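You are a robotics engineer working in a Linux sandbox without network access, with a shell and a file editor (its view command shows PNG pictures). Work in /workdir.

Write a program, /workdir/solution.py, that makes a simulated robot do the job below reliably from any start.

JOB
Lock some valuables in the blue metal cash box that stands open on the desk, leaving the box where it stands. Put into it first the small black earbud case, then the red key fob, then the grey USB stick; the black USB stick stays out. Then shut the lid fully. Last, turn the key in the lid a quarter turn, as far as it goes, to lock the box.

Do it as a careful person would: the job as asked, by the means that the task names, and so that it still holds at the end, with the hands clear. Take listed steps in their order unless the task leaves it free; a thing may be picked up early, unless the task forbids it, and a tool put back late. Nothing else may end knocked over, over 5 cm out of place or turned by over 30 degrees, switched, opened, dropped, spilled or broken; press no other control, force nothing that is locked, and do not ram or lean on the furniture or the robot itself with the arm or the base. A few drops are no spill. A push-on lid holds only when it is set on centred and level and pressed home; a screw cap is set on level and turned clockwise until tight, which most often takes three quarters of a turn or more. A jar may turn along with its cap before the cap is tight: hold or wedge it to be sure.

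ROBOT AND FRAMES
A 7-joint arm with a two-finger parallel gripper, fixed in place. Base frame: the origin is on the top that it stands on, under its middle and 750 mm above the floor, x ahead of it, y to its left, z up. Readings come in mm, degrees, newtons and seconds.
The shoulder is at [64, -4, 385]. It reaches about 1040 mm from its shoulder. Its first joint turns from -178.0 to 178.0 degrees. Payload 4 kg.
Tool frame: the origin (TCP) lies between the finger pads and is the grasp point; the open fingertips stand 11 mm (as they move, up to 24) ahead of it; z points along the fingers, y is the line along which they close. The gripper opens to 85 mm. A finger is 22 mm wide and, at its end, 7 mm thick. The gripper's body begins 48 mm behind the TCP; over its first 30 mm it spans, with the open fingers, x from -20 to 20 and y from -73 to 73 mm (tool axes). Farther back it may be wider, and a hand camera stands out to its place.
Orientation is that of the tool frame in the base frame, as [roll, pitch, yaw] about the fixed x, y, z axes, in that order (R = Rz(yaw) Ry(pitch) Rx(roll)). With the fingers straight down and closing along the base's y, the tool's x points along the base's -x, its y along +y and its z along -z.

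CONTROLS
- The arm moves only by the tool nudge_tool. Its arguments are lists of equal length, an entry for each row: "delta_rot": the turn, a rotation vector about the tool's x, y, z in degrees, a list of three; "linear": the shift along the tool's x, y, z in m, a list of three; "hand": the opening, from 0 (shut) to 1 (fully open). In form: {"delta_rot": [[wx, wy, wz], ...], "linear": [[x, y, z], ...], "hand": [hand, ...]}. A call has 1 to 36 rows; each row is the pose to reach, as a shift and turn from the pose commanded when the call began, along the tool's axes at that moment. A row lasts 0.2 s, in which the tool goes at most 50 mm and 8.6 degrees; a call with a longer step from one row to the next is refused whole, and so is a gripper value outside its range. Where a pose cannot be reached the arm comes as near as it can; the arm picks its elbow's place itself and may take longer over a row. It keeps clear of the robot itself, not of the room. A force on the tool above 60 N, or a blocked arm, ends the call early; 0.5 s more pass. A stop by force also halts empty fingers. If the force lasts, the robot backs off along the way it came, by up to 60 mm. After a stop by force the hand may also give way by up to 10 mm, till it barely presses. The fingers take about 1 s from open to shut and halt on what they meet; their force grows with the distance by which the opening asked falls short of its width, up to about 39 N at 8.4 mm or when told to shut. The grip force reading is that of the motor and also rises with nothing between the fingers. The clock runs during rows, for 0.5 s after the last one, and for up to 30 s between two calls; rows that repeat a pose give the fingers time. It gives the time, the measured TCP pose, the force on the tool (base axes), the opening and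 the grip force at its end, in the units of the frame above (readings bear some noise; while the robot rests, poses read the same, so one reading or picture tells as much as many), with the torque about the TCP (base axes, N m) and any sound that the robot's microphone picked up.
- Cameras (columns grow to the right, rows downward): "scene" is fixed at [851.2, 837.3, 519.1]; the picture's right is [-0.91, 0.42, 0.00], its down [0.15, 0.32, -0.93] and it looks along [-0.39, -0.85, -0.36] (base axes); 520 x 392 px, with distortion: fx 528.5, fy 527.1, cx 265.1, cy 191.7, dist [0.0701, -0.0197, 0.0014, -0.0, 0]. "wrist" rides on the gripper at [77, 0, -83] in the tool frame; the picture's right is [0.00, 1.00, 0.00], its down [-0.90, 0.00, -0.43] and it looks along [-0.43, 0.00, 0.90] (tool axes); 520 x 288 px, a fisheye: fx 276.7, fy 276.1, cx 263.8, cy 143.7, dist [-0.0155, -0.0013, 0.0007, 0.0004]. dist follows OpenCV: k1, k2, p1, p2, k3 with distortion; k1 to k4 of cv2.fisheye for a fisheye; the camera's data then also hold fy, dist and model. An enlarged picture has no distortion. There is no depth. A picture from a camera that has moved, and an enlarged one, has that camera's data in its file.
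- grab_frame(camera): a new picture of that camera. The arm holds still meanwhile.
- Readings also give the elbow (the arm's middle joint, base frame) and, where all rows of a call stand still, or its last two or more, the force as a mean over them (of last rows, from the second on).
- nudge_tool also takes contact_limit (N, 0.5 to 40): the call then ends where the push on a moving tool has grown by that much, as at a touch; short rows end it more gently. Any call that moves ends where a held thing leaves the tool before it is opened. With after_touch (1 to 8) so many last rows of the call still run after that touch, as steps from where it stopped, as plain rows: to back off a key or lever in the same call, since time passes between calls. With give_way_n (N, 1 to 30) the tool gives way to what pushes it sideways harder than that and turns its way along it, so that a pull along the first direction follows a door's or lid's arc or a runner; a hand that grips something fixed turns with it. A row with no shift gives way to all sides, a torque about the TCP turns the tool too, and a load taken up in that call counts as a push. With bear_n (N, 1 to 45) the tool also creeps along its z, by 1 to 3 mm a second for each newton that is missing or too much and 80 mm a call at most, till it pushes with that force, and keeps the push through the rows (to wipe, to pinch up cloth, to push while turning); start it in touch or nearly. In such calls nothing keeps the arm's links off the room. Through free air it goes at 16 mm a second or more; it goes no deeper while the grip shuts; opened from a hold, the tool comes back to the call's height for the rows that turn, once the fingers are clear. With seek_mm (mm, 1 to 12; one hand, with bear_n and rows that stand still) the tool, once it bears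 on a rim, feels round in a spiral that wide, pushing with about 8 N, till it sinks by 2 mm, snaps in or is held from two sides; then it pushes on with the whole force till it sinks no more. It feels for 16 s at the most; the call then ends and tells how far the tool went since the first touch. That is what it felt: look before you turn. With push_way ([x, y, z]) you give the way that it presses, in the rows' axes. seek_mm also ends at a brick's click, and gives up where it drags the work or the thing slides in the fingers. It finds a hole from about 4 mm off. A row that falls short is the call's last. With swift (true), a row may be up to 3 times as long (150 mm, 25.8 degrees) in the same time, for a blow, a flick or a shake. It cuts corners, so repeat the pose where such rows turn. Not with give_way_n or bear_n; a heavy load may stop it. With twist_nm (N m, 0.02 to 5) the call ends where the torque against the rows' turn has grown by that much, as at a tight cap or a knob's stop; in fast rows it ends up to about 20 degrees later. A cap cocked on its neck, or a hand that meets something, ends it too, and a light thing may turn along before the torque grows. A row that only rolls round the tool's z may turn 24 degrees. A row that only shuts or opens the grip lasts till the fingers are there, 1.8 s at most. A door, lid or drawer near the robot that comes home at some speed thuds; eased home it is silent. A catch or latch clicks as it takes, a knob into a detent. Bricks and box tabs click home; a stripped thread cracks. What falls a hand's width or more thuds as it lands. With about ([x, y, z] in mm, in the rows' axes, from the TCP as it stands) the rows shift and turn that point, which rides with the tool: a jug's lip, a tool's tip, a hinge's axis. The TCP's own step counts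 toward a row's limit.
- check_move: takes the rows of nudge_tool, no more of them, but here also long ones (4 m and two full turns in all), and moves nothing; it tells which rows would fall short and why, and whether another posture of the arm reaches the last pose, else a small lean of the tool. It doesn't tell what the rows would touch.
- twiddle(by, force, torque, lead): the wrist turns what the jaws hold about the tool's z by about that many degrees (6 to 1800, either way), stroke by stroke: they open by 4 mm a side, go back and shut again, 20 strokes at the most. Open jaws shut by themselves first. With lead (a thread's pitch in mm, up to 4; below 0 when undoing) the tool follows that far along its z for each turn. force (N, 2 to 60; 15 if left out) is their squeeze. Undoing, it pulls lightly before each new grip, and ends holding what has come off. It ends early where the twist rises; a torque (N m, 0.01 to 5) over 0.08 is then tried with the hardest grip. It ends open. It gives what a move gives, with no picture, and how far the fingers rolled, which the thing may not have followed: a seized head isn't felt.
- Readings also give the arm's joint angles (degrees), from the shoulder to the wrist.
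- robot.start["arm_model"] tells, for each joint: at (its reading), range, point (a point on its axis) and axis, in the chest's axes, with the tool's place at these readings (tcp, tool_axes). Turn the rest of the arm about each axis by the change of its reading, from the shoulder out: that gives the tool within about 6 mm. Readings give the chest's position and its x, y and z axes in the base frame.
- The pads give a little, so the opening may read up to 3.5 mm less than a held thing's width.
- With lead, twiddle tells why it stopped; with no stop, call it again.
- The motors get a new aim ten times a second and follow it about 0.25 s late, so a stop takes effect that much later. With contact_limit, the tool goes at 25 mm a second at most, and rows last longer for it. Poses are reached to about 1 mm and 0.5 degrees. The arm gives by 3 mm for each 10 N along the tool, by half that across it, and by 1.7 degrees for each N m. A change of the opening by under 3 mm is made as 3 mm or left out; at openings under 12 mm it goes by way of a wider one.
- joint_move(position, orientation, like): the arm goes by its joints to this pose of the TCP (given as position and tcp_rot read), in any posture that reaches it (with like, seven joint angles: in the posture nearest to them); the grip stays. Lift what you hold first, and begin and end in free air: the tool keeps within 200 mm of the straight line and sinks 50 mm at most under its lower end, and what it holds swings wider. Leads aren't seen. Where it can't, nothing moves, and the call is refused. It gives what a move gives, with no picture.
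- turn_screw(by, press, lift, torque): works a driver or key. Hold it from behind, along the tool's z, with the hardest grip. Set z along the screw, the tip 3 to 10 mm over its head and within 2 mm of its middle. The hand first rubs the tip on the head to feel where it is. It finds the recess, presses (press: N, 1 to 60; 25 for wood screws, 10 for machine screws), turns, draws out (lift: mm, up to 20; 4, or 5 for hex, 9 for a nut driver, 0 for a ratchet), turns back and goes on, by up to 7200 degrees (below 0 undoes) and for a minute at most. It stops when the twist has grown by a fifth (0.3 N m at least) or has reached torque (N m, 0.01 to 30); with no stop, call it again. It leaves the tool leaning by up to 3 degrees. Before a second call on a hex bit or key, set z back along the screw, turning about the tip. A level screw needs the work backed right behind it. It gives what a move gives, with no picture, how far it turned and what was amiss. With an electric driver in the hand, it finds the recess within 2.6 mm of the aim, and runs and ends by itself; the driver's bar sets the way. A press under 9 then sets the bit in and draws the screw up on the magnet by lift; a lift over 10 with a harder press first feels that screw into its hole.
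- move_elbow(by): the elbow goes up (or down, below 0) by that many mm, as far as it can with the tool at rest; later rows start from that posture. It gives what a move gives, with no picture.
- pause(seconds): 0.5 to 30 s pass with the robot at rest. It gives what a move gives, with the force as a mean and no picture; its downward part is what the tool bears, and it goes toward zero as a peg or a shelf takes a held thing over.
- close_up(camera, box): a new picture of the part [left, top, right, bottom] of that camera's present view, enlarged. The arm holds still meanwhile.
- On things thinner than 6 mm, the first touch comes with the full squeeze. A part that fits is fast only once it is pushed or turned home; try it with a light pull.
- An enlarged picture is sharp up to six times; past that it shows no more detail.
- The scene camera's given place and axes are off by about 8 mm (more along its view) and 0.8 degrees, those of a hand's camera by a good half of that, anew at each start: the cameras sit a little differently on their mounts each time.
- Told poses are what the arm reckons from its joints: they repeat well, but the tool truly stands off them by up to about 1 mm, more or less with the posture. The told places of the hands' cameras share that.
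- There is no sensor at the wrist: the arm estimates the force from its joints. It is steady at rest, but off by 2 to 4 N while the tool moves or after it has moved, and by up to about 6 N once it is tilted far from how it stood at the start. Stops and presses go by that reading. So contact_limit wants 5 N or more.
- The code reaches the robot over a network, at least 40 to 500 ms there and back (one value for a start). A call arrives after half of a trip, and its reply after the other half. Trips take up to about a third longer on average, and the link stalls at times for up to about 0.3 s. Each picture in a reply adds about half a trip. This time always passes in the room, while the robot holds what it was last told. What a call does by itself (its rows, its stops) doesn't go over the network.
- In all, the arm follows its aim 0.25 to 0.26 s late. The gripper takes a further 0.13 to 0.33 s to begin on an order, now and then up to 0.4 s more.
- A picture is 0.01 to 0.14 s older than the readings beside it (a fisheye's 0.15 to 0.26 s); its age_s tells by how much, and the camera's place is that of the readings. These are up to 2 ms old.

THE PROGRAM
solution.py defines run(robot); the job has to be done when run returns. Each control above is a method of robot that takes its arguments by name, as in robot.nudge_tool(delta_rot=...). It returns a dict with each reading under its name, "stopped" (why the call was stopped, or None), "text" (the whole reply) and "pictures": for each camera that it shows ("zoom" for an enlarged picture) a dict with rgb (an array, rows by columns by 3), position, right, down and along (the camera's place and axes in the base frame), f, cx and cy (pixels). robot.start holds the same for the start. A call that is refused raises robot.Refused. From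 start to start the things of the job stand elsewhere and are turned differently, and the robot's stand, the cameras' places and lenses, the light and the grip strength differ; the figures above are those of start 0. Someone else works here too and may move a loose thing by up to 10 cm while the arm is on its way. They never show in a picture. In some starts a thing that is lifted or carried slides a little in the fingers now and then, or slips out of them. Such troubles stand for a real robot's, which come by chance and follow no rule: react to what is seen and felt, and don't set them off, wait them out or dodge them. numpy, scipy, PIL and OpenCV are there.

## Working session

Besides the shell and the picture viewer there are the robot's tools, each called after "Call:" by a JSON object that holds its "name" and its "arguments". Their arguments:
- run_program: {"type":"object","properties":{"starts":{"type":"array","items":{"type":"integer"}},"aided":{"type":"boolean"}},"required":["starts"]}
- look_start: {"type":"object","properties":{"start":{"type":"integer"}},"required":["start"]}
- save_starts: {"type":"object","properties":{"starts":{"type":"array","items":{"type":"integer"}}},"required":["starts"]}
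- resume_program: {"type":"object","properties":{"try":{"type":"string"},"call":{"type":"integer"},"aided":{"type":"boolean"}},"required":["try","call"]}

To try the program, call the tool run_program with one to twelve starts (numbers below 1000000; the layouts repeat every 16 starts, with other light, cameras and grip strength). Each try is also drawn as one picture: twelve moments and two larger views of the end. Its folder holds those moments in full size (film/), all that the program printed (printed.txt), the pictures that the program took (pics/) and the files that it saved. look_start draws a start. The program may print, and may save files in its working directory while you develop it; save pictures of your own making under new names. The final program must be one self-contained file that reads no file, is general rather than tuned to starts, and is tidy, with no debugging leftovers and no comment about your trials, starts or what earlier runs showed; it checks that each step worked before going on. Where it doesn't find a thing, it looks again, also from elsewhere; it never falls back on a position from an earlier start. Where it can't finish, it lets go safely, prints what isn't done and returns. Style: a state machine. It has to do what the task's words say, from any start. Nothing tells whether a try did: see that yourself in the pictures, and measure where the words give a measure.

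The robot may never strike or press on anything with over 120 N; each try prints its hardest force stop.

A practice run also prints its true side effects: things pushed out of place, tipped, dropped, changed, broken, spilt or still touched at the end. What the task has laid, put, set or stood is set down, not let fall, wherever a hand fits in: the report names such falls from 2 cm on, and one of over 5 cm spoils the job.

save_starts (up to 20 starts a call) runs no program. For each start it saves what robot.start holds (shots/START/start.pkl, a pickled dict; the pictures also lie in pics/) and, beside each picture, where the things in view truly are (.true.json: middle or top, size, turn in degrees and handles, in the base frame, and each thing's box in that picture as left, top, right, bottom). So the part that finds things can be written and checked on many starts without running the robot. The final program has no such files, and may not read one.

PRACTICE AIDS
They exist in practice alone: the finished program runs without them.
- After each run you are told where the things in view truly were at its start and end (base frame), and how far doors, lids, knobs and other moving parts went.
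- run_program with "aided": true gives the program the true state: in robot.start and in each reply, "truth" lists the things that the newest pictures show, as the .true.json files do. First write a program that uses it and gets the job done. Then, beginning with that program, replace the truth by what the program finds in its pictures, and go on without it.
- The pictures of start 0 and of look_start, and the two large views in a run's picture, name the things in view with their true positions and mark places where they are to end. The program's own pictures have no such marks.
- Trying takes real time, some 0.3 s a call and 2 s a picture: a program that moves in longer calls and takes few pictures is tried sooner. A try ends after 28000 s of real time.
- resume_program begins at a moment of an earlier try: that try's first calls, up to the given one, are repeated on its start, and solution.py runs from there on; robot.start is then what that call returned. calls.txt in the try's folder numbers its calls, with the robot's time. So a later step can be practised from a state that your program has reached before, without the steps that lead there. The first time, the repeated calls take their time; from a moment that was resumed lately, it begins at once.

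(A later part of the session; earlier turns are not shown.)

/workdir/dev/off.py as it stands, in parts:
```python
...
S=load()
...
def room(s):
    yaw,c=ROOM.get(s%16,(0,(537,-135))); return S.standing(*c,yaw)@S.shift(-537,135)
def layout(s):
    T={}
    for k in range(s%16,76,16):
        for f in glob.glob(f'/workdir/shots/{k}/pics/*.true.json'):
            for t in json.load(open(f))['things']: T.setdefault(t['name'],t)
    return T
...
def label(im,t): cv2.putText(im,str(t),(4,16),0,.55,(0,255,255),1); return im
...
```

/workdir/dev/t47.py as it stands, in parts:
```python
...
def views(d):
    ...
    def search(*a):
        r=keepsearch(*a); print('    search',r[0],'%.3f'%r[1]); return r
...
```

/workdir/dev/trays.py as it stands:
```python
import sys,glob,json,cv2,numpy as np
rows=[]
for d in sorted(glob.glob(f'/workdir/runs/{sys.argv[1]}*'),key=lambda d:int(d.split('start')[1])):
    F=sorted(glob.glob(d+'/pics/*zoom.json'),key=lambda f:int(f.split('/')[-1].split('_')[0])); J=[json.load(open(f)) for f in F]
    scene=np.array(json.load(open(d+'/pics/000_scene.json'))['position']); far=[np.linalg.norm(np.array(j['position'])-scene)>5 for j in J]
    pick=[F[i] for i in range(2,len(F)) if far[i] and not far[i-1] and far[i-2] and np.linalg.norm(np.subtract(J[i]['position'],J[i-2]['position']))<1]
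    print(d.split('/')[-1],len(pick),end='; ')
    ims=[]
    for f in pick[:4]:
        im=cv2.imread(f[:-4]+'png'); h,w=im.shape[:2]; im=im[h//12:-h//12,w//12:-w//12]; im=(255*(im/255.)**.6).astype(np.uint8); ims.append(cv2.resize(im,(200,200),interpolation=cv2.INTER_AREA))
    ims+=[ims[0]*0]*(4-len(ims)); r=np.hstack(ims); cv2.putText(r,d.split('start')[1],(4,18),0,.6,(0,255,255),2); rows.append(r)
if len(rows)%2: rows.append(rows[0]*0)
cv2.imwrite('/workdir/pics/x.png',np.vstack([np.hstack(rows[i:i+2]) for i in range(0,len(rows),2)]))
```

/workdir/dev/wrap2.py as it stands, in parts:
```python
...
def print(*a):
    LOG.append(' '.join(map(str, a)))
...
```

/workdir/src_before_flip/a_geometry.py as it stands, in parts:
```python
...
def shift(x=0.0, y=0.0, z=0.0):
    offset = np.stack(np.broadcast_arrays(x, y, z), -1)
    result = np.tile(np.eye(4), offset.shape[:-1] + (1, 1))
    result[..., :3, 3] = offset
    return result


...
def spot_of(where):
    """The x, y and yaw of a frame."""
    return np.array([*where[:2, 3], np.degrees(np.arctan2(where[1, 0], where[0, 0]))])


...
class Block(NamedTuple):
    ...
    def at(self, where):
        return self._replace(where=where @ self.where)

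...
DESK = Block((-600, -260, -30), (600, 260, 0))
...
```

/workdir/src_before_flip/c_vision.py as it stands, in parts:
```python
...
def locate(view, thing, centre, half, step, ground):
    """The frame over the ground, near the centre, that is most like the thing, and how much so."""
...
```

Call:
{"name": "run_program", "arguments": {"starts": [200,201,202,203,204,205,206,207,208,209,210,211]}}

```text
start 200: the program ran to its end; ended at 360 s after 136 calls; force stops 0; side effects: none; picture: runs/039_start200/film.png
truly, at the start (base frame, mm): earbud case middle [131.0, -813.0, 13.0], turned 29.0 degrees; cash box middle [95.0, -345.0, 30.0], turned 18.0 degrees; key fob middle [68.0, -582.0, 6.0], turned 128.0 degrees; USB stick middle [-222.0, -180.0, 4.0], turned 90.0 degrees; cash box lid middle [65.0, -255.0, 138.0], turned to 100.0 degrees (shut 0.0, open 100.0); coin middle [167.0, -368.0, 5.0], turned 14.0 degrees; coin middle [145.0, -316.0, 6.0], turned 22.0 degrees; coin middle [121.0, -379.0, 5.0], turned 22.0 degrees
truly, at the end (base frame, mm): cash box middle [94.0, -345.0, 30.0], turned 20.0 degrees; cash box lid middle [94.0, -347.0, 65.0], turned to -0.0 degrees (shut 0.0, open 100.0); cash box key middle [110.0, -388.0, 82.0], turned to 0.0 degrees (shut 0.0, open 90.0); monitor middle [-135.0, -537.0, 211.0], turned 90.0 degrees; desk drawer key middle [203.0, -255.0, -78.0], turned to 0.0 degrees (shut 0.0, open 90.0)
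truly, parts that move: cash box lid turns from 0 (shut) to 100 (open) degrees: 100 at the start, -0 to 100 on the way, -0 at the end; cash box key turns from 0 (shut) to 90 (open) degrees: 90 at the start, -0 to 90 on the way, 0 at the end; desk drawer key turns from 0 (shut) to 90 (open) degrees: 0 at the start, 0 to 0 on the way, 0 at the end; desk drawer slides from 0 (shut) to 320 (open) mm: 0 at the start, 0 to 0 on the way, 0 at the end
The lid is shut and the key is turned.

start 201: the program ran to its end; ended at 480 s after 178 calls; force stops 0; side effects: none; picture: runs/039_start201/film.png
truly, at the start (base frame, mm): earbud case middle [444.0, 53.0, 13.0], turned -82.0 degrees; cash box middle [297.0, 141.0, 30.0], turned -175.0 degrees; key fob middle [613.0, 152.0, 6.0], turned -22.0 degrees; USB stick middle [130.0, -222.0, 4.0], turned 180.0 degrees; cash box lid middle [305.0, 46.0, 138.0], turned to 100.0 degrees (shut 0.0, open 100.0); monitor middle [487.0, -135.0, 211.0], turned 180.0 degrees; coin middle [369.0, 197.0, 6.0], turned -179.0 degrees; coin middle [375.0, 136.0, 6.0], turned -171.0 degrees; coin middle [330.0, 193.0, 5.0], turned -171.0 degrees
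truly, at the end (base frame, mm): cash box middle [298.0, 142.0, 30.0], turned -173.0 degrees; cash box lid middle [298.0, 144.0, 65.0], turned to -0.0 degrees (shut 0.0, open 100.0); cash box key middle [293.0, 187.0, 82.0], turned to -0.0 degrees (shut 0.0, open 90.0); desk drawer key middle [205.0, 203.0, -78.0], turned to 0.0 degrees (shut 0.0, open 90.0); monitor middle [487.0, -135.0, 211.0], turned 180.0 degrees
truly, parts that move: cash box lid turns from 0 (shut) to 100 (open) degrees: 100 at the start, -0 to 100 on the way, -0 at the end; cash box key turns from 0 (shut) to 90 (open) degrees: 90 at the start, -0 to 90 on the way, -0 at the end; desk drawer key turns from 0 (shut) to 90 (open) degrees: 0 at the start, 0 to 0 on the way, 0 at the end; desk drawer slides from 0 (shut) to 320 (open) mm: 0 at the start, 0 to 0 on the way, 0 at the end
The lid is shut and the key is turned.

start 202: the program ran to its end; ended at 380 s after 143 calls; force stops 0; side effects: none; picture: runs/039_start202/film.png
truly, at the start (base frame, mm): earbud case middle [771.0, -1.0, 13.0], turned -172.0 degrees; cash box middle [396.0, 102.0, 30.0], turned 79.0 degrees; key fob middle [640.0, 38.0, 6.0], turned 126.0 degrees; USB stick middle [180.0, -222.0, 4.0], turned 180.0 degrees; cash box lid middle [303.0, 120.0, 138.0], turned to 100.0 degrees (shut 0.0, open 100.0); cash box key middle [280.0, 124.0, 178.0], turned to 90.0 degrees (shut 0.0, open 90.0); monitor middle [537.0, -135.0, 211.0], turned 180.0 degrees; coin middle [438.0, 107.0, 5.0], turned 83.0 degrees; coin middle [451.0, 154.0, 5.0], turned 75.0 degrees; coin middle [437.0, 56.0, 5.0], turned 83.0 degrees; coin middle [431.0, 17.0, 6.0], turned 75.0 degrees; coin middle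 [388.0, 119.0, 5.0], turned 75.0 degrees; coin middle [395.0, 160.0, 6.0], turned 83.0 degrees; coin middle [377.0, 73.0, 5.0], turned 82.0 degrees; coin middle [370.0, 29.0, 6.0], turned 83.0 degrees
truly, at the end (base frame, mm): cash box middle [396.0, 101.0, 30.0], turned 80.0 degrees; cash box lid middle [398.0, 101.0, 65.0], turned to -0.0 degrees (shut 0.0, open 100.0); cash box key middle [441.0, 94.0, 82.0], turned to 0.0 degrees (shut 0.0, open 90.0); monitor middle [537.0, -135.0, 211.0], turned 180.0 degrees; monitor cord middle [652.0, -242.0, 57.0]; desk drawer key middle [255.0, 203.0, -78.0], turned to 0.0 degrees (shut 0.0, open 90.0); USB stick middle [220.0, -222.0, 4.0], turned 180.0 degrees
truly, parts that move: cash box lid turns from 0 (shut) to 100 (open) degrees: 100 at the start, -0 to 100 on the way, -0 at the end; cash box key turns from 0 (shut) to 90 (open) degrees: 90 at the start, -0 to 90 on the way, 0 at the end; desk drawer key turns from 0 (shut) to 90 (open) degrees: 0 at the start, 0 to 0 on the way, 0 at the end; desk drawer slides from 0 (shut) to 320 (open) mm: 0 at the start, 0 to 0 on the way, 0 at the end
The lid is shut and the key is turned.

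start 203: the program ran to its end; ended at 378 s after 159 calls; force stops 0; side effects: none; picture: runs/039_start203/film.png
truly, at the start (base frame, mm): earbud case middle [270.0, -829.0, 13.0], turned 13.0 degrees; cash box middle [200.0, -303.0, 30.0], turned 19.0 degrees; key fob middle [262.0, -552.0, 6.0], turned 151.0 degrees; USB stick middle [-122.0, -180.0, 4.0], turned 90.0 degrees; cash box lid middle [169.0, -213.0, 138.0], turned to 100.0 degrees (shut 0.0, open 100.0); cash box key middle [162.0, -191.0, 178.0], turned to 90.0 degrees (shut 0.0, open 90.0); monitor middle [-35.0, -537.0, 211.0], turned 90.0 degrees
truly, at the end (base frame, mm): cash box middle [199.0, -304.0, 30.0], turned 21.0 degrees; cash box lid middle [199.0, -306.0, 65.0], turned to -0.0 degrees (shut 0.0, open 100.0); cash box key middle [215.0, -346.0, 82.0], turned to 0.0 degrees (shut 0.0, open 90.0); monitor middle [-35.0, -537.0, 211.0], turned 90.0 degrees; desk drawer key middle [303.0, -255.0, -78.0], turned to 0.0 degrees (shut 0.0, open 90.0); USB stick middle [-122.0, -220.0, 4.0], turned 90.0 degrees; desk drawer middle [139.0, -126.0, -113.0], slid to 0.0 (shut 0.0, open 320.0); monitor cord middle [-141.0, -653.0, 57.0]
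truly, parts that move: cash box lid turns from 0 (shut) to 100 (open) degrees: 100 at the start, -0 to 100 on the way, -0 at the end; cash box key turns from 0 (shut) to 90 (open) degrees: 90 at the start, -0 to 90 on the way, 0 at the end; desk drawer key turns from 0 (shut) to 90 (open) degrees: 0 at the start, 0 to 0 on the way, 0 at the end; desk drawer slides from 0 (shut) to 320 (open) mm: 0 at the start, 0 to 0 on the way, 0 at the end; monitor power point switch turns from -8 (shut) to 8 (open) degrees: 8 at the start, 8 to 8 on the way, 8 at the end
The lid is shut and the key is turned.

start 204: the program ran to its end; ended at 360 s after 146 calls; force stops 0; side effects: none; picture: runs/039_start204/film.png
truly, at the start (base frame, mm): earbud case middle [700.0, 9.0, 13.0], turned -140.0 degrees; cash box middle [422.0, 79.0, 30.0], turned 13.0 degrees; key fob middle [795.0, 16.0, 6.0], turned 56.0 degrees; USB stick middle [130.0, -222.0, 4.0], turned 180.0 degrees; cash box lid middle [400.0, 171.0, 138.0], turned to 100.0 degrees (shut 0.0, open 100.0); cash box key middle [395.0, 194.0, 178.0], turned to 90.0 degrees (shut 0.0, open 90.0); monitor middle [487.0, -135.0, 211.0], turned 180.0 degrees
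truly, at the end (base frame, mm): cash box middle [421.0, 77.0, 30.0], turned 15.0 degrees; cash box lid middle [422.0, 75.0, 65.0], turned to -0.0 degrees (shut 0.0, open 100.0); cash box key middle [433.0, 34.0, 82.0], turned to 0.0 degrees (shut 0.0, open 90.0); monitor middle [487.0, -135.0, 211.0], turned 180.0 degrees; monitor cord middle [602.0, -242.0, 57.0]; USB stick middle [170.0, -222.0, 4.0], turned 180.0 degrees; PIN note middle [860.0, 120.0, 1.0], its own corners [[883.0, 155.0, 0.0], [825.0, 143.0, 0.0], [837.0, 84.0, 0.0], [896.0, 97.0, 0.0]], 100% lying open; desk drawer key middle [205.0, 203.0, -78.0], turned to 0.0 degrees (shut 0.0, open 90.0)
truly, parts that move: cash box lid turns from 0 (shut) to 100 (open) degrees: 100 at the start, 0 to 100 on the way, -0 at the end; cash box key turns from 0 (shut) to 90 (open) degrees: 90 at the start, -0 to 90 on the way, 0 at the end; desk drawer key turns from 0 (shut) to 90 (open) degrees: 0 at the start, 0 to 0 on the way, 0 at the end; desk drawer slides from 0 (shut) to 320 (open) mm: 0 at the start, 0 to 0 on the way, 0 at the end
The lid is shut and the key is turned.

start 205: the program ran to its end; ended at 367 s after 142 calls; force stops 0; side effects: none; picture: runs/039_start205/film.png
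truly, at the start (base frame, mm): earbud case middle [700.0, 108.0, 13.0], turned 82.0 degrees; cash box middle [362.0, 104.0, 30.0], turned 71.0 degrees; key fob middle [798.0, 49.0, 6.0], turned 10.0 degrees; USB stick middle [130.0, -222.0, 4.0], turned 180.0 degrees; cash box lid middle [272.0, 135.0, 138.0], turned to 100.0 degrees (shut 0.0, open 100.0); cash box key middle [250.0, 142.0, 178.0], turned to 90.0 degrees (shut 0.0, open 90.0); monitor middle [487.0, -135.0, 211.0], turned 180.0 degrees; coin middle [424.0, 147.0, 5.0], turned 67.0 degrees; coin middle [370.0, 161.0, 6.0], turned 75.0 degrees; coin middle [405.0, 103.0, 5.0], turned 75.0 degrees; coin middle [356.0, 122.0, 5.0], turned 67.0 degrees
truly, at the end (base frame, mm): cash box middle [362.0, 104.0, 30.0], turned 72.0 degrees; cash box lid middle [364.0, 103.0, 65.0], turned to -0.0 degrees (shut 0.0, open 100.0); cash box key middle [405.0, 90.0, 82.0], turned to 0.0 degrees (shut 0.0, open 90.0); monitor middle [487.0, -135.0, 211.0], turned 180.0 degrees; monitor cord middle [602.0, -242.0, 57.0]; desk drawer key middle [205.0, 203.0, -78.0], turned to 0.0 degrees (shut 0.0, open 90.0); USB stick middle [170.0, -222.0, 4.0], turned 180.0 degrees
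truly, parts that move: cash box lid turns from 0 (shut) to 100 (open) degrees: 100 at the start, -0 to 100 on the way, -0 at the end; cash box key turns from 0 (shut) to 90 (open) degrees: 90 at the start, -0 to 90 on the way, 0 at the end; desk drawer key turns from 0 (shut) to 90 (open) degrees: 0 at the start, 0 to 0 on the way, 0 at the end; desk drawer slides from 0 (shut) to 320 (open) mm: 0 at the start, 0 to 0 on the way, 0 at the end
The lid is shut and the key is turned.

start 206: the program ran to its end; ended at 383 s after 159 calls; force stops 0; side effects: none; picture: runs/039_start206/film.png
truly, at the start (base frame, mm): earbud case middle [538.0, 139.0, 13.0], turned -87.0 degrees; cash box middle [390.0, 111.0, 30.0], turned -88.0 degrees; key fob middle [616.0, 34.0, 6.0], turned -100.0 degrees; USB stick middle [180.0, -222.0, 4.0], turned 180.0 degrees; cash box lid middle [485.0, 114.0, 138.0], turned to 100.0 degrees (shut 0.0, open 100.0); cash box key middle [508.0, 115.0, 178.0], turned to 90.0 degrees (shut 0.0, open 90.0); monitor middle [537.0, -135.0, 211.0], turned 180.0 degrees; coin middle [403.0, 143.0, 5.0], turned -86.0 degrees; coin middle [402.0, 96.0, 5.0], turned -92.0 degrees; coin middle [399.0, 188.0, 6.0], turned -84.0 degrees; coin middle [340.0, 147.0, 5.0], turned -84.0 degrees; coin middle [350.0, 96.0, 5.0], turned -84.0 degrees; coin middle [337.0, 186.0, 6.0], turned -92.0 degrees; coin middle [403.0, 54.0, 6.0], turned -85.0 degrees; coin middle [348.0, 48.0, 5.0], turned -92.0 degrees
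truly, at the end (base frame, mm): cash box middle [390.0, 112.0, 30.0], turned -86.0 degrees; cash box lid middle [388.0, 112.0, 65.0], turned to -0.0 degrees (shut 0.0, open 100.0); cash box key middle [345.0, 109.0, 82.0], turned to 0.0 degrees (shut 0.0, open 90.0); monitor middle [537.0, -135.0, 211.0], turned 180.0 degrees; desk drawer key middle [255.0, 203.0, -78.0], turned to 0.0 degrees (shut 0.0, open 90.0); USB stick middle [220.0, -222.0, 4.0], turned 180.0 degrees; desk drawer middle [126.0, 39.0, -113.0], slid to 0.0 (shut 0.0, open 320.0)
truly, parts that move: cash box lid turns from 0 (shut) to 100 (open) degrees: 100 at the start, -0 to 100 on the way, -0 at the end; cash box key turns from 0 (shut) to 90 (open) degrees: 90 at the start, -0 to 90 on the way, 0 at the end; desk drawer key turns from 0 (shut) to 90 (open) degrees: 0 at the start, 0 to 0 on the way, 0 at the end; desk drawer slides from 0 (shut) to 320 (open) mm: 0 at the start, 0 to 0 on the way, 0 at the end
The lid is shut and the key is turned.

start 207: the program ran to its end; ended at 345 s after 143 calls; force stops 0; side effects: none; picture: runs/039_start207/film.png
truly, at the start (base frame, mm): earbud case middle [849.0, -4.0, 13.0], turned 162.0 degrees; cash box middle [303.0, 106.0, 30.0], turned 54.0 degrees; key fob middle [658.0, -3.0, 6.0], turned -10.0 degrees; USB stick middle [180.0, -222.0, 4.0], turned 180.0 degrees; cash box lid middle [226.0, 162.0, 138.0], turned to 100.0 degrees (shut 0.0, open 100.0); cash box key middle [207.0, 176.0, 178.0], turned to 90.0 degrees (shut 0.0, open 90.0)
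truly, at the end (base frame, mm): cash box middle [303.0, 105.0, 30.0], turned 55.0 degrees; cash box lid middle [305.0, 104.0, 65.0], turned to -0.0 degrees (shut 0.0, open 100.0); cash box key middle [340.0, 79.0, 82.0], turned to 0.0 degrees (shut 0.0, open 90.0); monitor middle [537.0, -135.0, 211.0], turned 180.0 degrees; USB stick middle [220.0, -222.0, 4.0], turned 180.0 degrees; desk drawer key middle [255.0, 203.0, -78.0], turned to 0.0 degrees (shut 0.0, open 90.0); desk drawer middle [126.0, 39.0, -113.0], slid to 0.0 (shut 0.0, open 320.0); monitor cord middle [652.0, -242.0, 57.0]
truly, parts that move: cash box lid turns from 0 (shut) to 100 (open) degrees: 100 at the start, -0 to 100 on the way, -0 at the end; cash box key turns from 0 (shut) to 90 (open) degrees: 90 at the start, -0 to 90 on the way, 0 at the end; desk drawer key turns from 0 (shut) to 90 (open) degrees: 0 at the start, 0 to 0 on the way, 0 at the end; desk drawer slides from 0 (shut) to 320 (open) mm: 0 at the start, 0 to 0 on the way, 0 at the end
The lid is shut and the key is turned.

start 208: the program ran to its end; ended at 346 s after 144 calls; force stops 0; side effects: none; picture: runs/039_start208/film.png
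truly, at the start (base frame, mm): earbud case middle [804.0, 26.0, 13.0], turned -109.0 degrees; cash box middle [479.0, 89.0, 30.0], turned 40.0 degrees; key fob middle [705.0, 110.0, 6.0], turned -55.0 degrees; USB stick middle [180.0, -222.0, 4.0], turned 180.0 degrees; cash box lid middle [418.0, 162.0, 138.0], turned to 100.0 degrees (shut 0.0, open 100.0); cash box key middle [403.0, 180.0, 178.0], turned to 90.0 degrees (shut 0.0, open 90.0); monitor middle [537.0, -135.0, 211.0], turned 180.0 degrees; USB stick middle [220.0, -222.0, 4.0], turned 180.0 degrees
truly, at the end (base frame, mm): cash box middle [479.0, 87.0, 30.0], turned 41.0 degrees; cash box lid middle [480.0, 86.0, 65.0], turned to -0.0 degrees (shut 0.0, open 100.0); cash box key middle [508.0, 53.0, 82.0], turned to -0.0 degrees (shut 0.0, open 90.0); monitor middle [537.0, -135.0, 211.0], turned 180.0 degrees; monitor cord middle [652.0, -242.0, 57.0]; USB stick middle [220.0, -222.0, 4.0], turned 180.0 degrees; desk drawer key middle [255.0, 203.0, -78.0], turned to 0.0 degrees (shut 0.0, open 90.0)
truly, parts that move: cash box lid turns from 0 (shut) to 100 (open) degrees: 100 at the start, -0 to 100 on the way, -0 at the end; cash box key turns from 0 (shut) to 90 (open) degrees: 90 at the start, -0 to 90 on the way, -0 at the end; desk drawer key turns from 0 (shut) to 90 (open) degrees: 0 at the start, 0 to 0 on the way, 0 at the end; monitor power point switch turns from -8 (shut) to 8 (open) degrees: 8 at the start, 8 to 8 on the way, 8 at the end; desk drawer slides from 0 (shut) to 320 (open) mm: 0 at the start, 0 to 0 on the way, 0 at the end
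The lid is shut and the key is turned.

start 209: the program ran to its end; ended at 399 s after 160 calls; force stops 0; side effects: none; picture: runs/039_start209/film.png
truly, at the start (base frame, mm): earbud case middle [703.0, 10.0, 13.0], turned 90.0 degrees; cash box middle [391.0, 88.0, 30.0], turned 169.0 degrees; key fob middle [615.0, 161.0, 6.0], turned 86.0 degrees; USB stick middle [180.0, -222.0, 4.0], turned 180.0 degrees; cash box lid middle [372.0, -5.0, 138.0], turned to 100.0 degrees (shut 0.0, open 100.0); coin middle [437.0, 128.0, 5.0], turned 173.0 degrees; coin middle [476.0, 122.0, 6.0], turned 164.0 degrees; coin middle [386.0, 130.0, 5.0], turned 173.0 degrees; coin middle [340.0, 143.0, 5.0], turned 164.0 degrees; coin middle [419.0, 68.0, 5.0], turned 171.0 degrees; coin middle [464.0, 61.0, 6.0], turned 173.0 degrees; coin middle [374.0, 80.0, 5.0], turned 165.0 degrees; coin middle [333.0, 88.0, 6.0], turned 172.0 degrees; monitor middle [537.0, -135.0, 211.0], turned 180.0 degrees
truly, at the end (base frame, mm): cash box middle [392.0, 88.0, 30.0], turned 171.0 degrees; cash box lid middle [393.0, 90.0, 65.0], turned to -0.0 degrees (shut 0.0, open 100.0); cash box key middle [400.0, 132.0, 82.0], turned to -0.0 degrees (shut 0.0, open 90.0); monitor middle [537.0, -135.0, 211.0], turned 180.0 degrees; desk drawer key middle [255.0, 203.0, -78.0], turned to 0.0 degrees (shut 0.0, open 90.0)
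truly, parts that move: cash box lid turns from 0 (shut) to 100 (open) degrees: 100 at the start, -0 to 100 on the way, -0 at the end; cash box key turns from 0 (shut) to 90 (open) degrees: 90 at the start, -0 to 90 on the way, -0 at the end; desk drawer key turns from 0 (shut) to 90 (open) degrees: 0 at the start, 0 to 0 on the way, 0 at the end; desk drawer slides from 0 (shut) to 320 (open) mm: 0 at the start, 0 to 0 on the way, 0 at the end
The lid is shut and the key is turned.

start 210: the program ran to its end; ended at 436 s after 175 calls; force stops 0; side effects: none; picture: runs/039_start210/film.png
truly, at the start (base frame, mm): earbud case middle [576.0, -2.0, 13.0], turned 173.0 degrees; cash box middle [402.0, 84.0, 30.0], turned -147.0 degrees; key fob middle [825.0, 8.0, 6.0], turned -168.0 degrees; USB stick middle [180.0, -222.0, 4.0], turned 180.0 degrees; cash box lid middle [454.0, 4.0, 138.0], turned to 100.0 degrees (shut 0.0, open 100.0); monitor middle [537.0, -135.0, 211.0], turned 180.0 degrees; monitor power point switch middle [690.0, -337.0, 202.0], turned to 8.0 degrees (shut -8.0, open 8.0); monitor plug middle [690.0, -329.0, 150.0], turned 180.0 degrees
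truly, at the end (base frame, mm): cash box middle [402.0, 83.0, 30.0], turned -146.0 degrees; cash box lid middle [401.0, 85.0, 65.0], turned to -0.0 degrees (shut 0.0, open 100.0); cash box key middle [377.0, 120.0, 82.0], turned to 0.0 degrees (shut 0.0, open 90.0); monitor middle [537.0, -135.0, 211.0], turned 180.0 degrees; desk drawer key middle [255.0, 203.0, -78.0], turned to 0.0 degrees (shut 0.0, open 90.0); USB stick middle [220.0, -222.0, 4.0], turned 180.0 degrees; desk drawer middle [126.0, 39.0, -113.0], slid to 0.0 (shut 0.0, open 320.0)
truly, parts that move: cash box lid turns from 0 (shut) to 100 (open) degrees: 100 at the start, -0 to 100 on the way, -0 at the end; monitor power point switch turns from -8 (shut) to 8 (open) degrees: 8 at the start, 8 to 8 on the way, 8 at the end; cash box key turns from 0 (shut) to 90 (open) degrees: 90 at the start, -0 to 90 on the way, 0 at the end; desk drawer key turns from 0 (shut) to 90 (open) degrees: 0 at the start, 0 to 0 on the way, 0 at the end; desk drawer slides from 0 (shut) to 320 (open) mm: 0 at the start, 0 to 0 on the way, 0 at the end
The lid is shut and the key is turned.

start 211: the program ran to its end; ended at 332 s after 143 calls; force stops 0; side effects: none; picture: runs/039_start211/film.png
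truly, at the start (base frame, mm): earbud case middle [854.0, -66.0, 13.0], turned 171.0 degrees; cash box middle [540.0, 92.0, 30.0], turned -64.0 degrees; key fob middle [791.0, 160.0, 6.0], turned -160.0 degrees; USB stick middle [180.0, -222.0, 4.0], turned 180.0 degrees; cash box lid middle [625.0, 134.0, 138.0], turned to 100.0 degrees (shut 0.0, open 100.0); cash box key middle [646.0, 144.0, 178.0], turned to 90.0 degrees (shut 0.0, open 90.0); coin middle [461.0, 139.0, 6.0], turned -68.0 degrees; coin middle [517.0, 166.0, 6.0], turned -60.0 degrees; monitor middle [537.0, -135.0, 211.0], turned 180.0 degrees; coin middle [480.0, 104.0, 5.0], turned -60.0 degrees; coin middle [538.0, 126.0, 5.0], turned -61.0 degrees; coin middle [509.0, 62.0, 5.0], turned -60.0 degrees; coin middle [556.0, 83.0, 5.0], turned -68.0 degrees; coin middle [575.0, 46.0, 6.0], turned -60.0 degrees; coin middle [527.0, 17.0, 5.0], turned -68.0 degrees
truly, at the end (base frame, mm): cash box middle [540.0, 93.0, 30.0], turned -62.0 degrees; cash box lid middle [538.0, 92.0, 65.0], turned to -0.0 degrees (shut 0.0, open 100.0); cash box key middle [500.0, 72.0, 82.0], turned to 0.0 degrees (shut 0.0, open 90.0); monitor middle [537.0, -135.0, 211.0], turned 180.0 degrees; monitor cord middle [653.0, -241.0, 57.0]; desk drawer key middle [255.0, 203.0, -78.0], turned to 0.0 degrees (shut 0.0, open 90.0); USB stick middle [220.0, -222.0, 4.0], turned 180.0 degrees
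truly, parts that move: cash box lid turns from 0 (shut) to 100 (open) degrees: 100 at the start, -0 to 100 on the way, -0 at the end; cash box key turns from 0 (shut) to 90 (open) degrees: 90 at the start, -0 to 90 on the way, 0 at the end; desk drawer key turns from 0 (shut) to 90 (open) degrees: 0 at the start, 0 to 0 on the way, 0 at the end; desk drawer slides from 0 (shut) to 320 (open) mm: 0 at the start, 0 to 0 on the way, 0 at the end
The lid is shut and the key is turned.
```

```bash
cd /workdir && python3 dev/trays.py 039; echo; head -40 runs/039_start201/calls.txt | cut -c1-200; ls runs/039_start201; for d in runs/039_*; do echo $d $(cat $d/printed.txt | tr '\n' ' '); done; grep -il "left the tool\|thud\|slip" runs/039_*/calls.txt
```

```text
039_start200 3; 039_start201 3; 039_start202 3; 039_start203 3; 039_start204 3; 039_start205 3; 039_start206 3; 039_start207 3; 039_start208 3; 039_start209 3; 039_start210 3; 039_start211 3; 
1 3.5 s nudge_tool
2 3.8 s close_up
3 4.3 s close_up
4 6.7 s joint_move
5 8.5 s joint_move
6 8.8 s close_up
7 9.3 s close_up
8 12.9 s joint_move
9 16.4 s joint_move
10 16.7 s close_up
11 17.1 s close_up
12 21.2 s joint_move
13 25.3 s joint_move
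14 25.6 s close_up
15 26.0 s close_up
16 26.5 s close_up
17 30.8 s close_up
18 34.7 s joint_move
19 38.0 s joint_move
20 38.3 s close_up
21 42.4 s joint_move
22 46.0 s joint_move
23 49.6 s joint_move
24 53.7 s joint_move
25 57.9 s joint_move
26 58.1 s close_up
27 77.7 s joint_move
28 81.1 s joint_move
29 84.5 s joint_move
30 86.9 s joint_move
31 90.4 s joint_move
32 94.0 s joint_move
33 94.3 s close_up
34 100.2 s joint_move
35 102.6 s joint_move
36 104.5 s joint_move
37 106.6 s joint_move
38 108.7 s joint_move
39 109.0 s close_up
40 114.5 s nudge_tool
calls.txt
film
film.png
pics
printed.txt
solution.py
runs/039_start200 The lid is shut and the key is turned.
runs/039_start201 The lid is shut and the key is turned.
runs/039_start202 The lid is shut and the key is turned.
runs/039_start203 The lid is shut and the key is turned.
runs/039_start204 The lid is shut and the key is turned.
runs/039_start205 The lid is shut and the key is turned.
runs/039_start206 The lid is shut and the key is turned.
runs/039_start207 The lid is shut and the key is turned.
runs/039_start208 The lid is shut and the key is turned.
runs/039_start209 The lid is shut and the key is turned.
runs/039_start210 The lid is shut and the key is turned.
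runs/039_start211 The lid is shut and the key is turned.
```

View /workdir/pics/x.png

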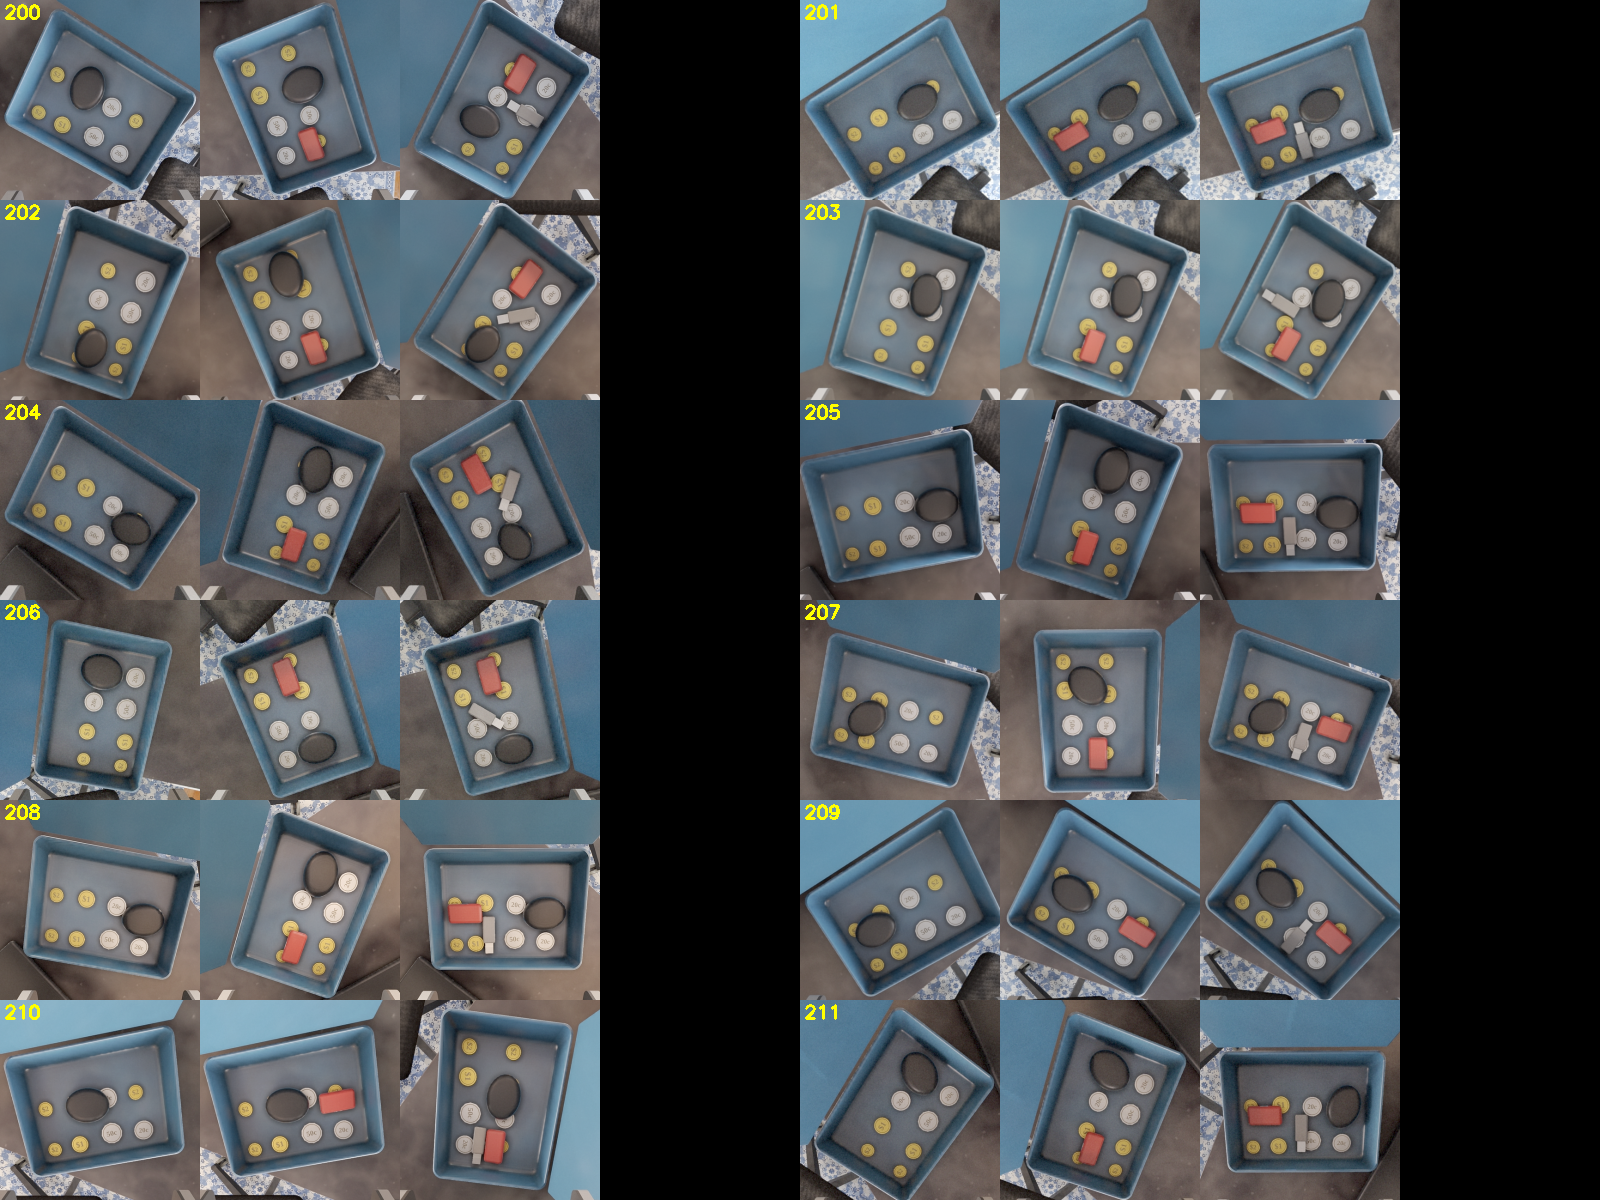

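```bash
cd /workdir && cat > dev/seq.py <<'EOF'
import sys,glob,re
for d in sorted(glob.glob(f'/workdir/runs/{sys.argv[1]}*')):
    L=[l.split() for l in open(d+'/calls.txt') if l.strip()]
    s=''.join({'nudge_tool':'n','close_up':'P','joint_move':'j'}.get(l[3],'?') for l in L)
    print(d.split('/')[-1][4:],'n',s.count('n'),'P',s.count('P'),re.sub('j+','-',s))
    for l in L:
        if len(l)>4: print('     ',' '.join(l)[:150])
EOF
python3 dev/seq.py 039
```

```text
start200 n 48 P 39 nPP-PP-PP-PPPP-P-P-Pn-Pnnnn-PPnnnn-nPPP-Pn-Pnnnn-PPnnnn-nPPP-Pn-Pnnnn-PPnnnn-nPPPn-nnnnnnn-nPP-Pn-nnnnnn-nPP-P
start201 n 56 P 42 nPP-PP-PP-PPPP-P-P-P-Pn-Pnnnn-PPnnnn-nPPP-Pn-Pnnnn-nn-nPn-Pnnnn-PPnnnn-nPPP-Pn-Pnnnn-PPnnnn-nPPPn-nnnnnnn-nPP-Pn-nnnnnn-nPP-P
start202 n 48 P 39 nPP-PP-PP-PPPP-P-P-Pn-Pnnnn-PPnnnn-nPPP-Pn-Pnnnn-PPnnnn-nPPP-Pn-Pnnnn-PPnnnn-nPPPn-nnnnnnn-nPP-Pn-nnnnnn-nPP-P
start203 n 54 P 42 nPP-PP-PP-PPPP-P-P-Pn-P-Pnnnn-PPnnnn-nPPP-Pn-Pnnn-nPn-Pnnnn-PPnnnn-nPPP-Pn-Pnnnn-PPnnnnn-nPPPn-nnnnnnn-nPP-Pn-nnnnnn-nPP-P
start204 n 48 P 40 nPP-PP-PP-PPPP-P-P-P-Pn-Pnnnn-PPnnnn-nPPP-Pn-Pnnnn-PPnnnn-nPPP-Pn-Pnnnn-PPnnnn-nPPPn-nnnnnnn-nPP-Pn-nnnnnn-nPP-P
start205 n 48 P 39 nPP-PP-PP-PPPP-P-P-Pn-Pnnnn-PPnnnn-nPPP-Pn-Pnnnn-PPnnnn-nPPP-Pn-Pnnnn-PPnnnn-nPPPn-nnnnnnn-nPP-Pn-nnnnnn-nPP-P
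start206 n 48 P 42 nPP-PP-PP-PPPP-P-P-P-P-P-Pn-Pnnnn-PPnnnn-nPPP-Pn-Pnnnn-PPnnnn-nPPP-Pn-Pnnnn-PPnnnn-nPPPn-nnnnnnn-nPP-Pn-nnnnnn-nPP-P
start207 n 48 P 39 nPP-PP-PP-PPPP-P-P-Pn-Pnnnn-PPnnnn-nPPP-Pn-Pnnnn-PPnnnn-nPPP-Pn-Pnnnn-PPnnnn-nPPPn-nnnnnnn-nPP-Pn-nnnnnn-nPP-P
start208 n 50 P 39 nPP-PP-PP-PPPP-P-P-Pn-Pnnnn-PPnnnn-nPPP-Pn-Pnnnn-PPnnnn-nPPP-Pn-Pnnnn-n-PPnnnnn-nPPPn-nnnnnnn-nPP-Pn-nnnnnn-nPP-P
start209 n 53 P 41 nPP-PP-PP-PPPP-P-P-Pn-Pnnn-nPn-Pnnnn-PPnnnn-nPPP-Pn-Pnnnn-PPnnnn-nPPP-Pn-Pnnnn-PPnnnn-nPPPn-nnnnnnn-nPP-Pn-nnnnnn-nPP-P
start210 n 61 P 44 nPP-PP-PP-PPPP-P-P-P-Pn-Pnnn-nPn-Pnnnn-PPnnnn-nPPP-Pn-Pnnnn-nn-nPn-Pnnnn-PPnnnn-nPPP-Pn-Pnnnn-PPnnnn-nPPPn-nnnnnnn-nPP-Pn-nnnnnn-nPP-P
start211 n 48 P 39 nPP-PP-PP-PPPP-P-P-Pn-Pnnnn-PPnnnn-nPPP-Pn-Pnnnn-PPnnnn-nPPP-Pn-Pnnnn-PPnnnn-nPPPn-nnnnnnn-nPP-Pn-nnnnnn-nPP-P
```

```bash
cd /workdir/dev && cat > t52.py <<'EOF'
from t47 import *
import re
rows=[]
for d,pats in (('039_start201',['Pnnnnj+nnj+nP']),('039_start203',['Pnnnj+nP']),('039_start209',['Pnnnj+nP']),('039_start210',['Pnnnj+nP','Pnnnnj+nnj+nP'])):
    L=[l.split() for l in open(f'/workdir/runs/{d}/calls.txt') if l.strip()]
    s=''.join({'nudge_tool':'n','close_up':'P','joint_move':'j'}[l[3]] for l in L)
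    job,V=views(d); P=[i for i,c in enumerate(s) if c=='P']; st=int(d.split('start')[1]); desk=S.DESK.at(room(st)@S.shift(445,-65))
    for pat in pats:
        m=re.search(pat,s); k=P.index(m.start()); ims=[]
        print(d,pat,'calls',m.start()+1,m.end(),[ (l[1],l[3][0]) for l in L[m.start():m.end()]])
        name='key fob' if 'nnnn' in pat or st==203 else 'earbud case'; th=S.FOB if name=='key fob' else S.CASE
        c=np.r_[layout(st)[name]['centre'][:2],0]; print('   start place',c)
        for v in V[k-1:k+3]:
            w,l=S.locate(v,th,c,260,1.6,desk); print('   pic',v.n,None if w is None else S.spot_of(w),'%.2f'%l)
            im=(255*(v.p['rgb'][...,::-1]/255.)**.6).astype(np.uint8); ims.append(label(cv2.resize(im,(400,260),interpolation=cv2.INTER_AREA),f'{st} pic {v.n}'))
        rows.append(np.hstack(ims))
cv2.imwrite('/workdir/pics/x.png',np.vstack(rows))
EOF
OMP_NUM_THREADS=1 python3 t52.py
```

```text
039_start201 Pnnnnj+nnj+nP calls 69 81 [('188.5', 'c'), ('193.8', 'n'), ('196.3', 'n'), ('198.9', 'n'), ('200.5', 'n'), ('203.1', 'j'), ('204.6', 'j'), ('206.3', 'j'), ('208.5', 'n'), ('210.2', 'n'), ('214.0', 'j'), ('216.8', 'n'), ('217.2', 'c')]
   start place [613. 152.   0.]
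   pic 87 [605.  153.6 156. ] 0.75
   pic 90 [605.  153.6 156. ] 0.76
   pic 105 [537.8  43.2  24. ] 0.80
   pic 110 [537.8  35.2  24. ] 0.79
039_start203 Pnnnj+nP calls 62 68 [('148.7', 'c'), ('153.7', 'n'), ('156.0', 'n'), ('158.4', 'n'), ('161.4', 'j'), ('164.0', 'n'), ('164.1', 'c')]
   start place [ 262. -552.    0.]
   pic 76 [ 260.4 -556.8  150. ] 0.81
   pic 80 [ 262.  -555.2  150. ] 0.75
   pic 87 [ 207.6 -595.2  150. ] 0.77
   pic 91 [ 206.  -593.6  150. ] 0.75
039_start209 Pnnnj+nP calls 33 41 [('90.1', 'c'), ('95.3', 'n'), ('97.7', 'n'), ('100.1', 'n'), ('104.2', 'j'), ('107.8', 'j'), ('111.5', 'j'), ('114.1', 'n'), ('114.2', 'c')]
   start place [703.  10.   0.]
   pic 38 [699.8   3.6  90. ] 0.69
   pic 44 [707.8   6.8 108. ] 0.65
   pic 55 [743.  -57.2  84. ] 0.67
   pic 62 [754.2 -60.4 120. ] 0.53
039_start210 Pnnnj+nP calls 33 40 [('85.3', 'c'), ('90.7', 'n'), ('93.1', 'n'), ('95.6', 'n'), ('98.9', 'j'), ('102.7', 'j'), ('105.4', 'n'), ('105.5', 'c')]
   start place [576.  -2.   0.]
   pic 39 [577.6  -2.    0. ] 0.60
   pic 43 [577.6  -0.4 150. ] 0.57
   pic 53 [644.8 -13.2   0. ] 0.61
   pic 60 [644.8  -5.2 174. ] 0.56
039_start210 Pnnnnj+nnj+nP calls 73 86 [('186.3', 'c'), ('191.5', 'n'), ('193.8', 'n'), ('196.2', 'n'), ('197.7', 'n'), ('200.6', 'j'), ('202.4', 'j'), ('204.2', 'j'), ('205.7', 'j'), ('207.8', 'n'), ('209.3', 'n'), ('212.6', 'j'), ('215.3', 'n'), ('215.4', 'c')]
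   start place [825.   8.   0.]
   pic 89 [829.8   6.4  12. ] 0.84
   pic 94 [826.6  11.2  12. ] 0.84
   pic 110 [633.   68.8  96. ] 0.77
   pic 115 [634.6  65.6  96. ] 0.53
```

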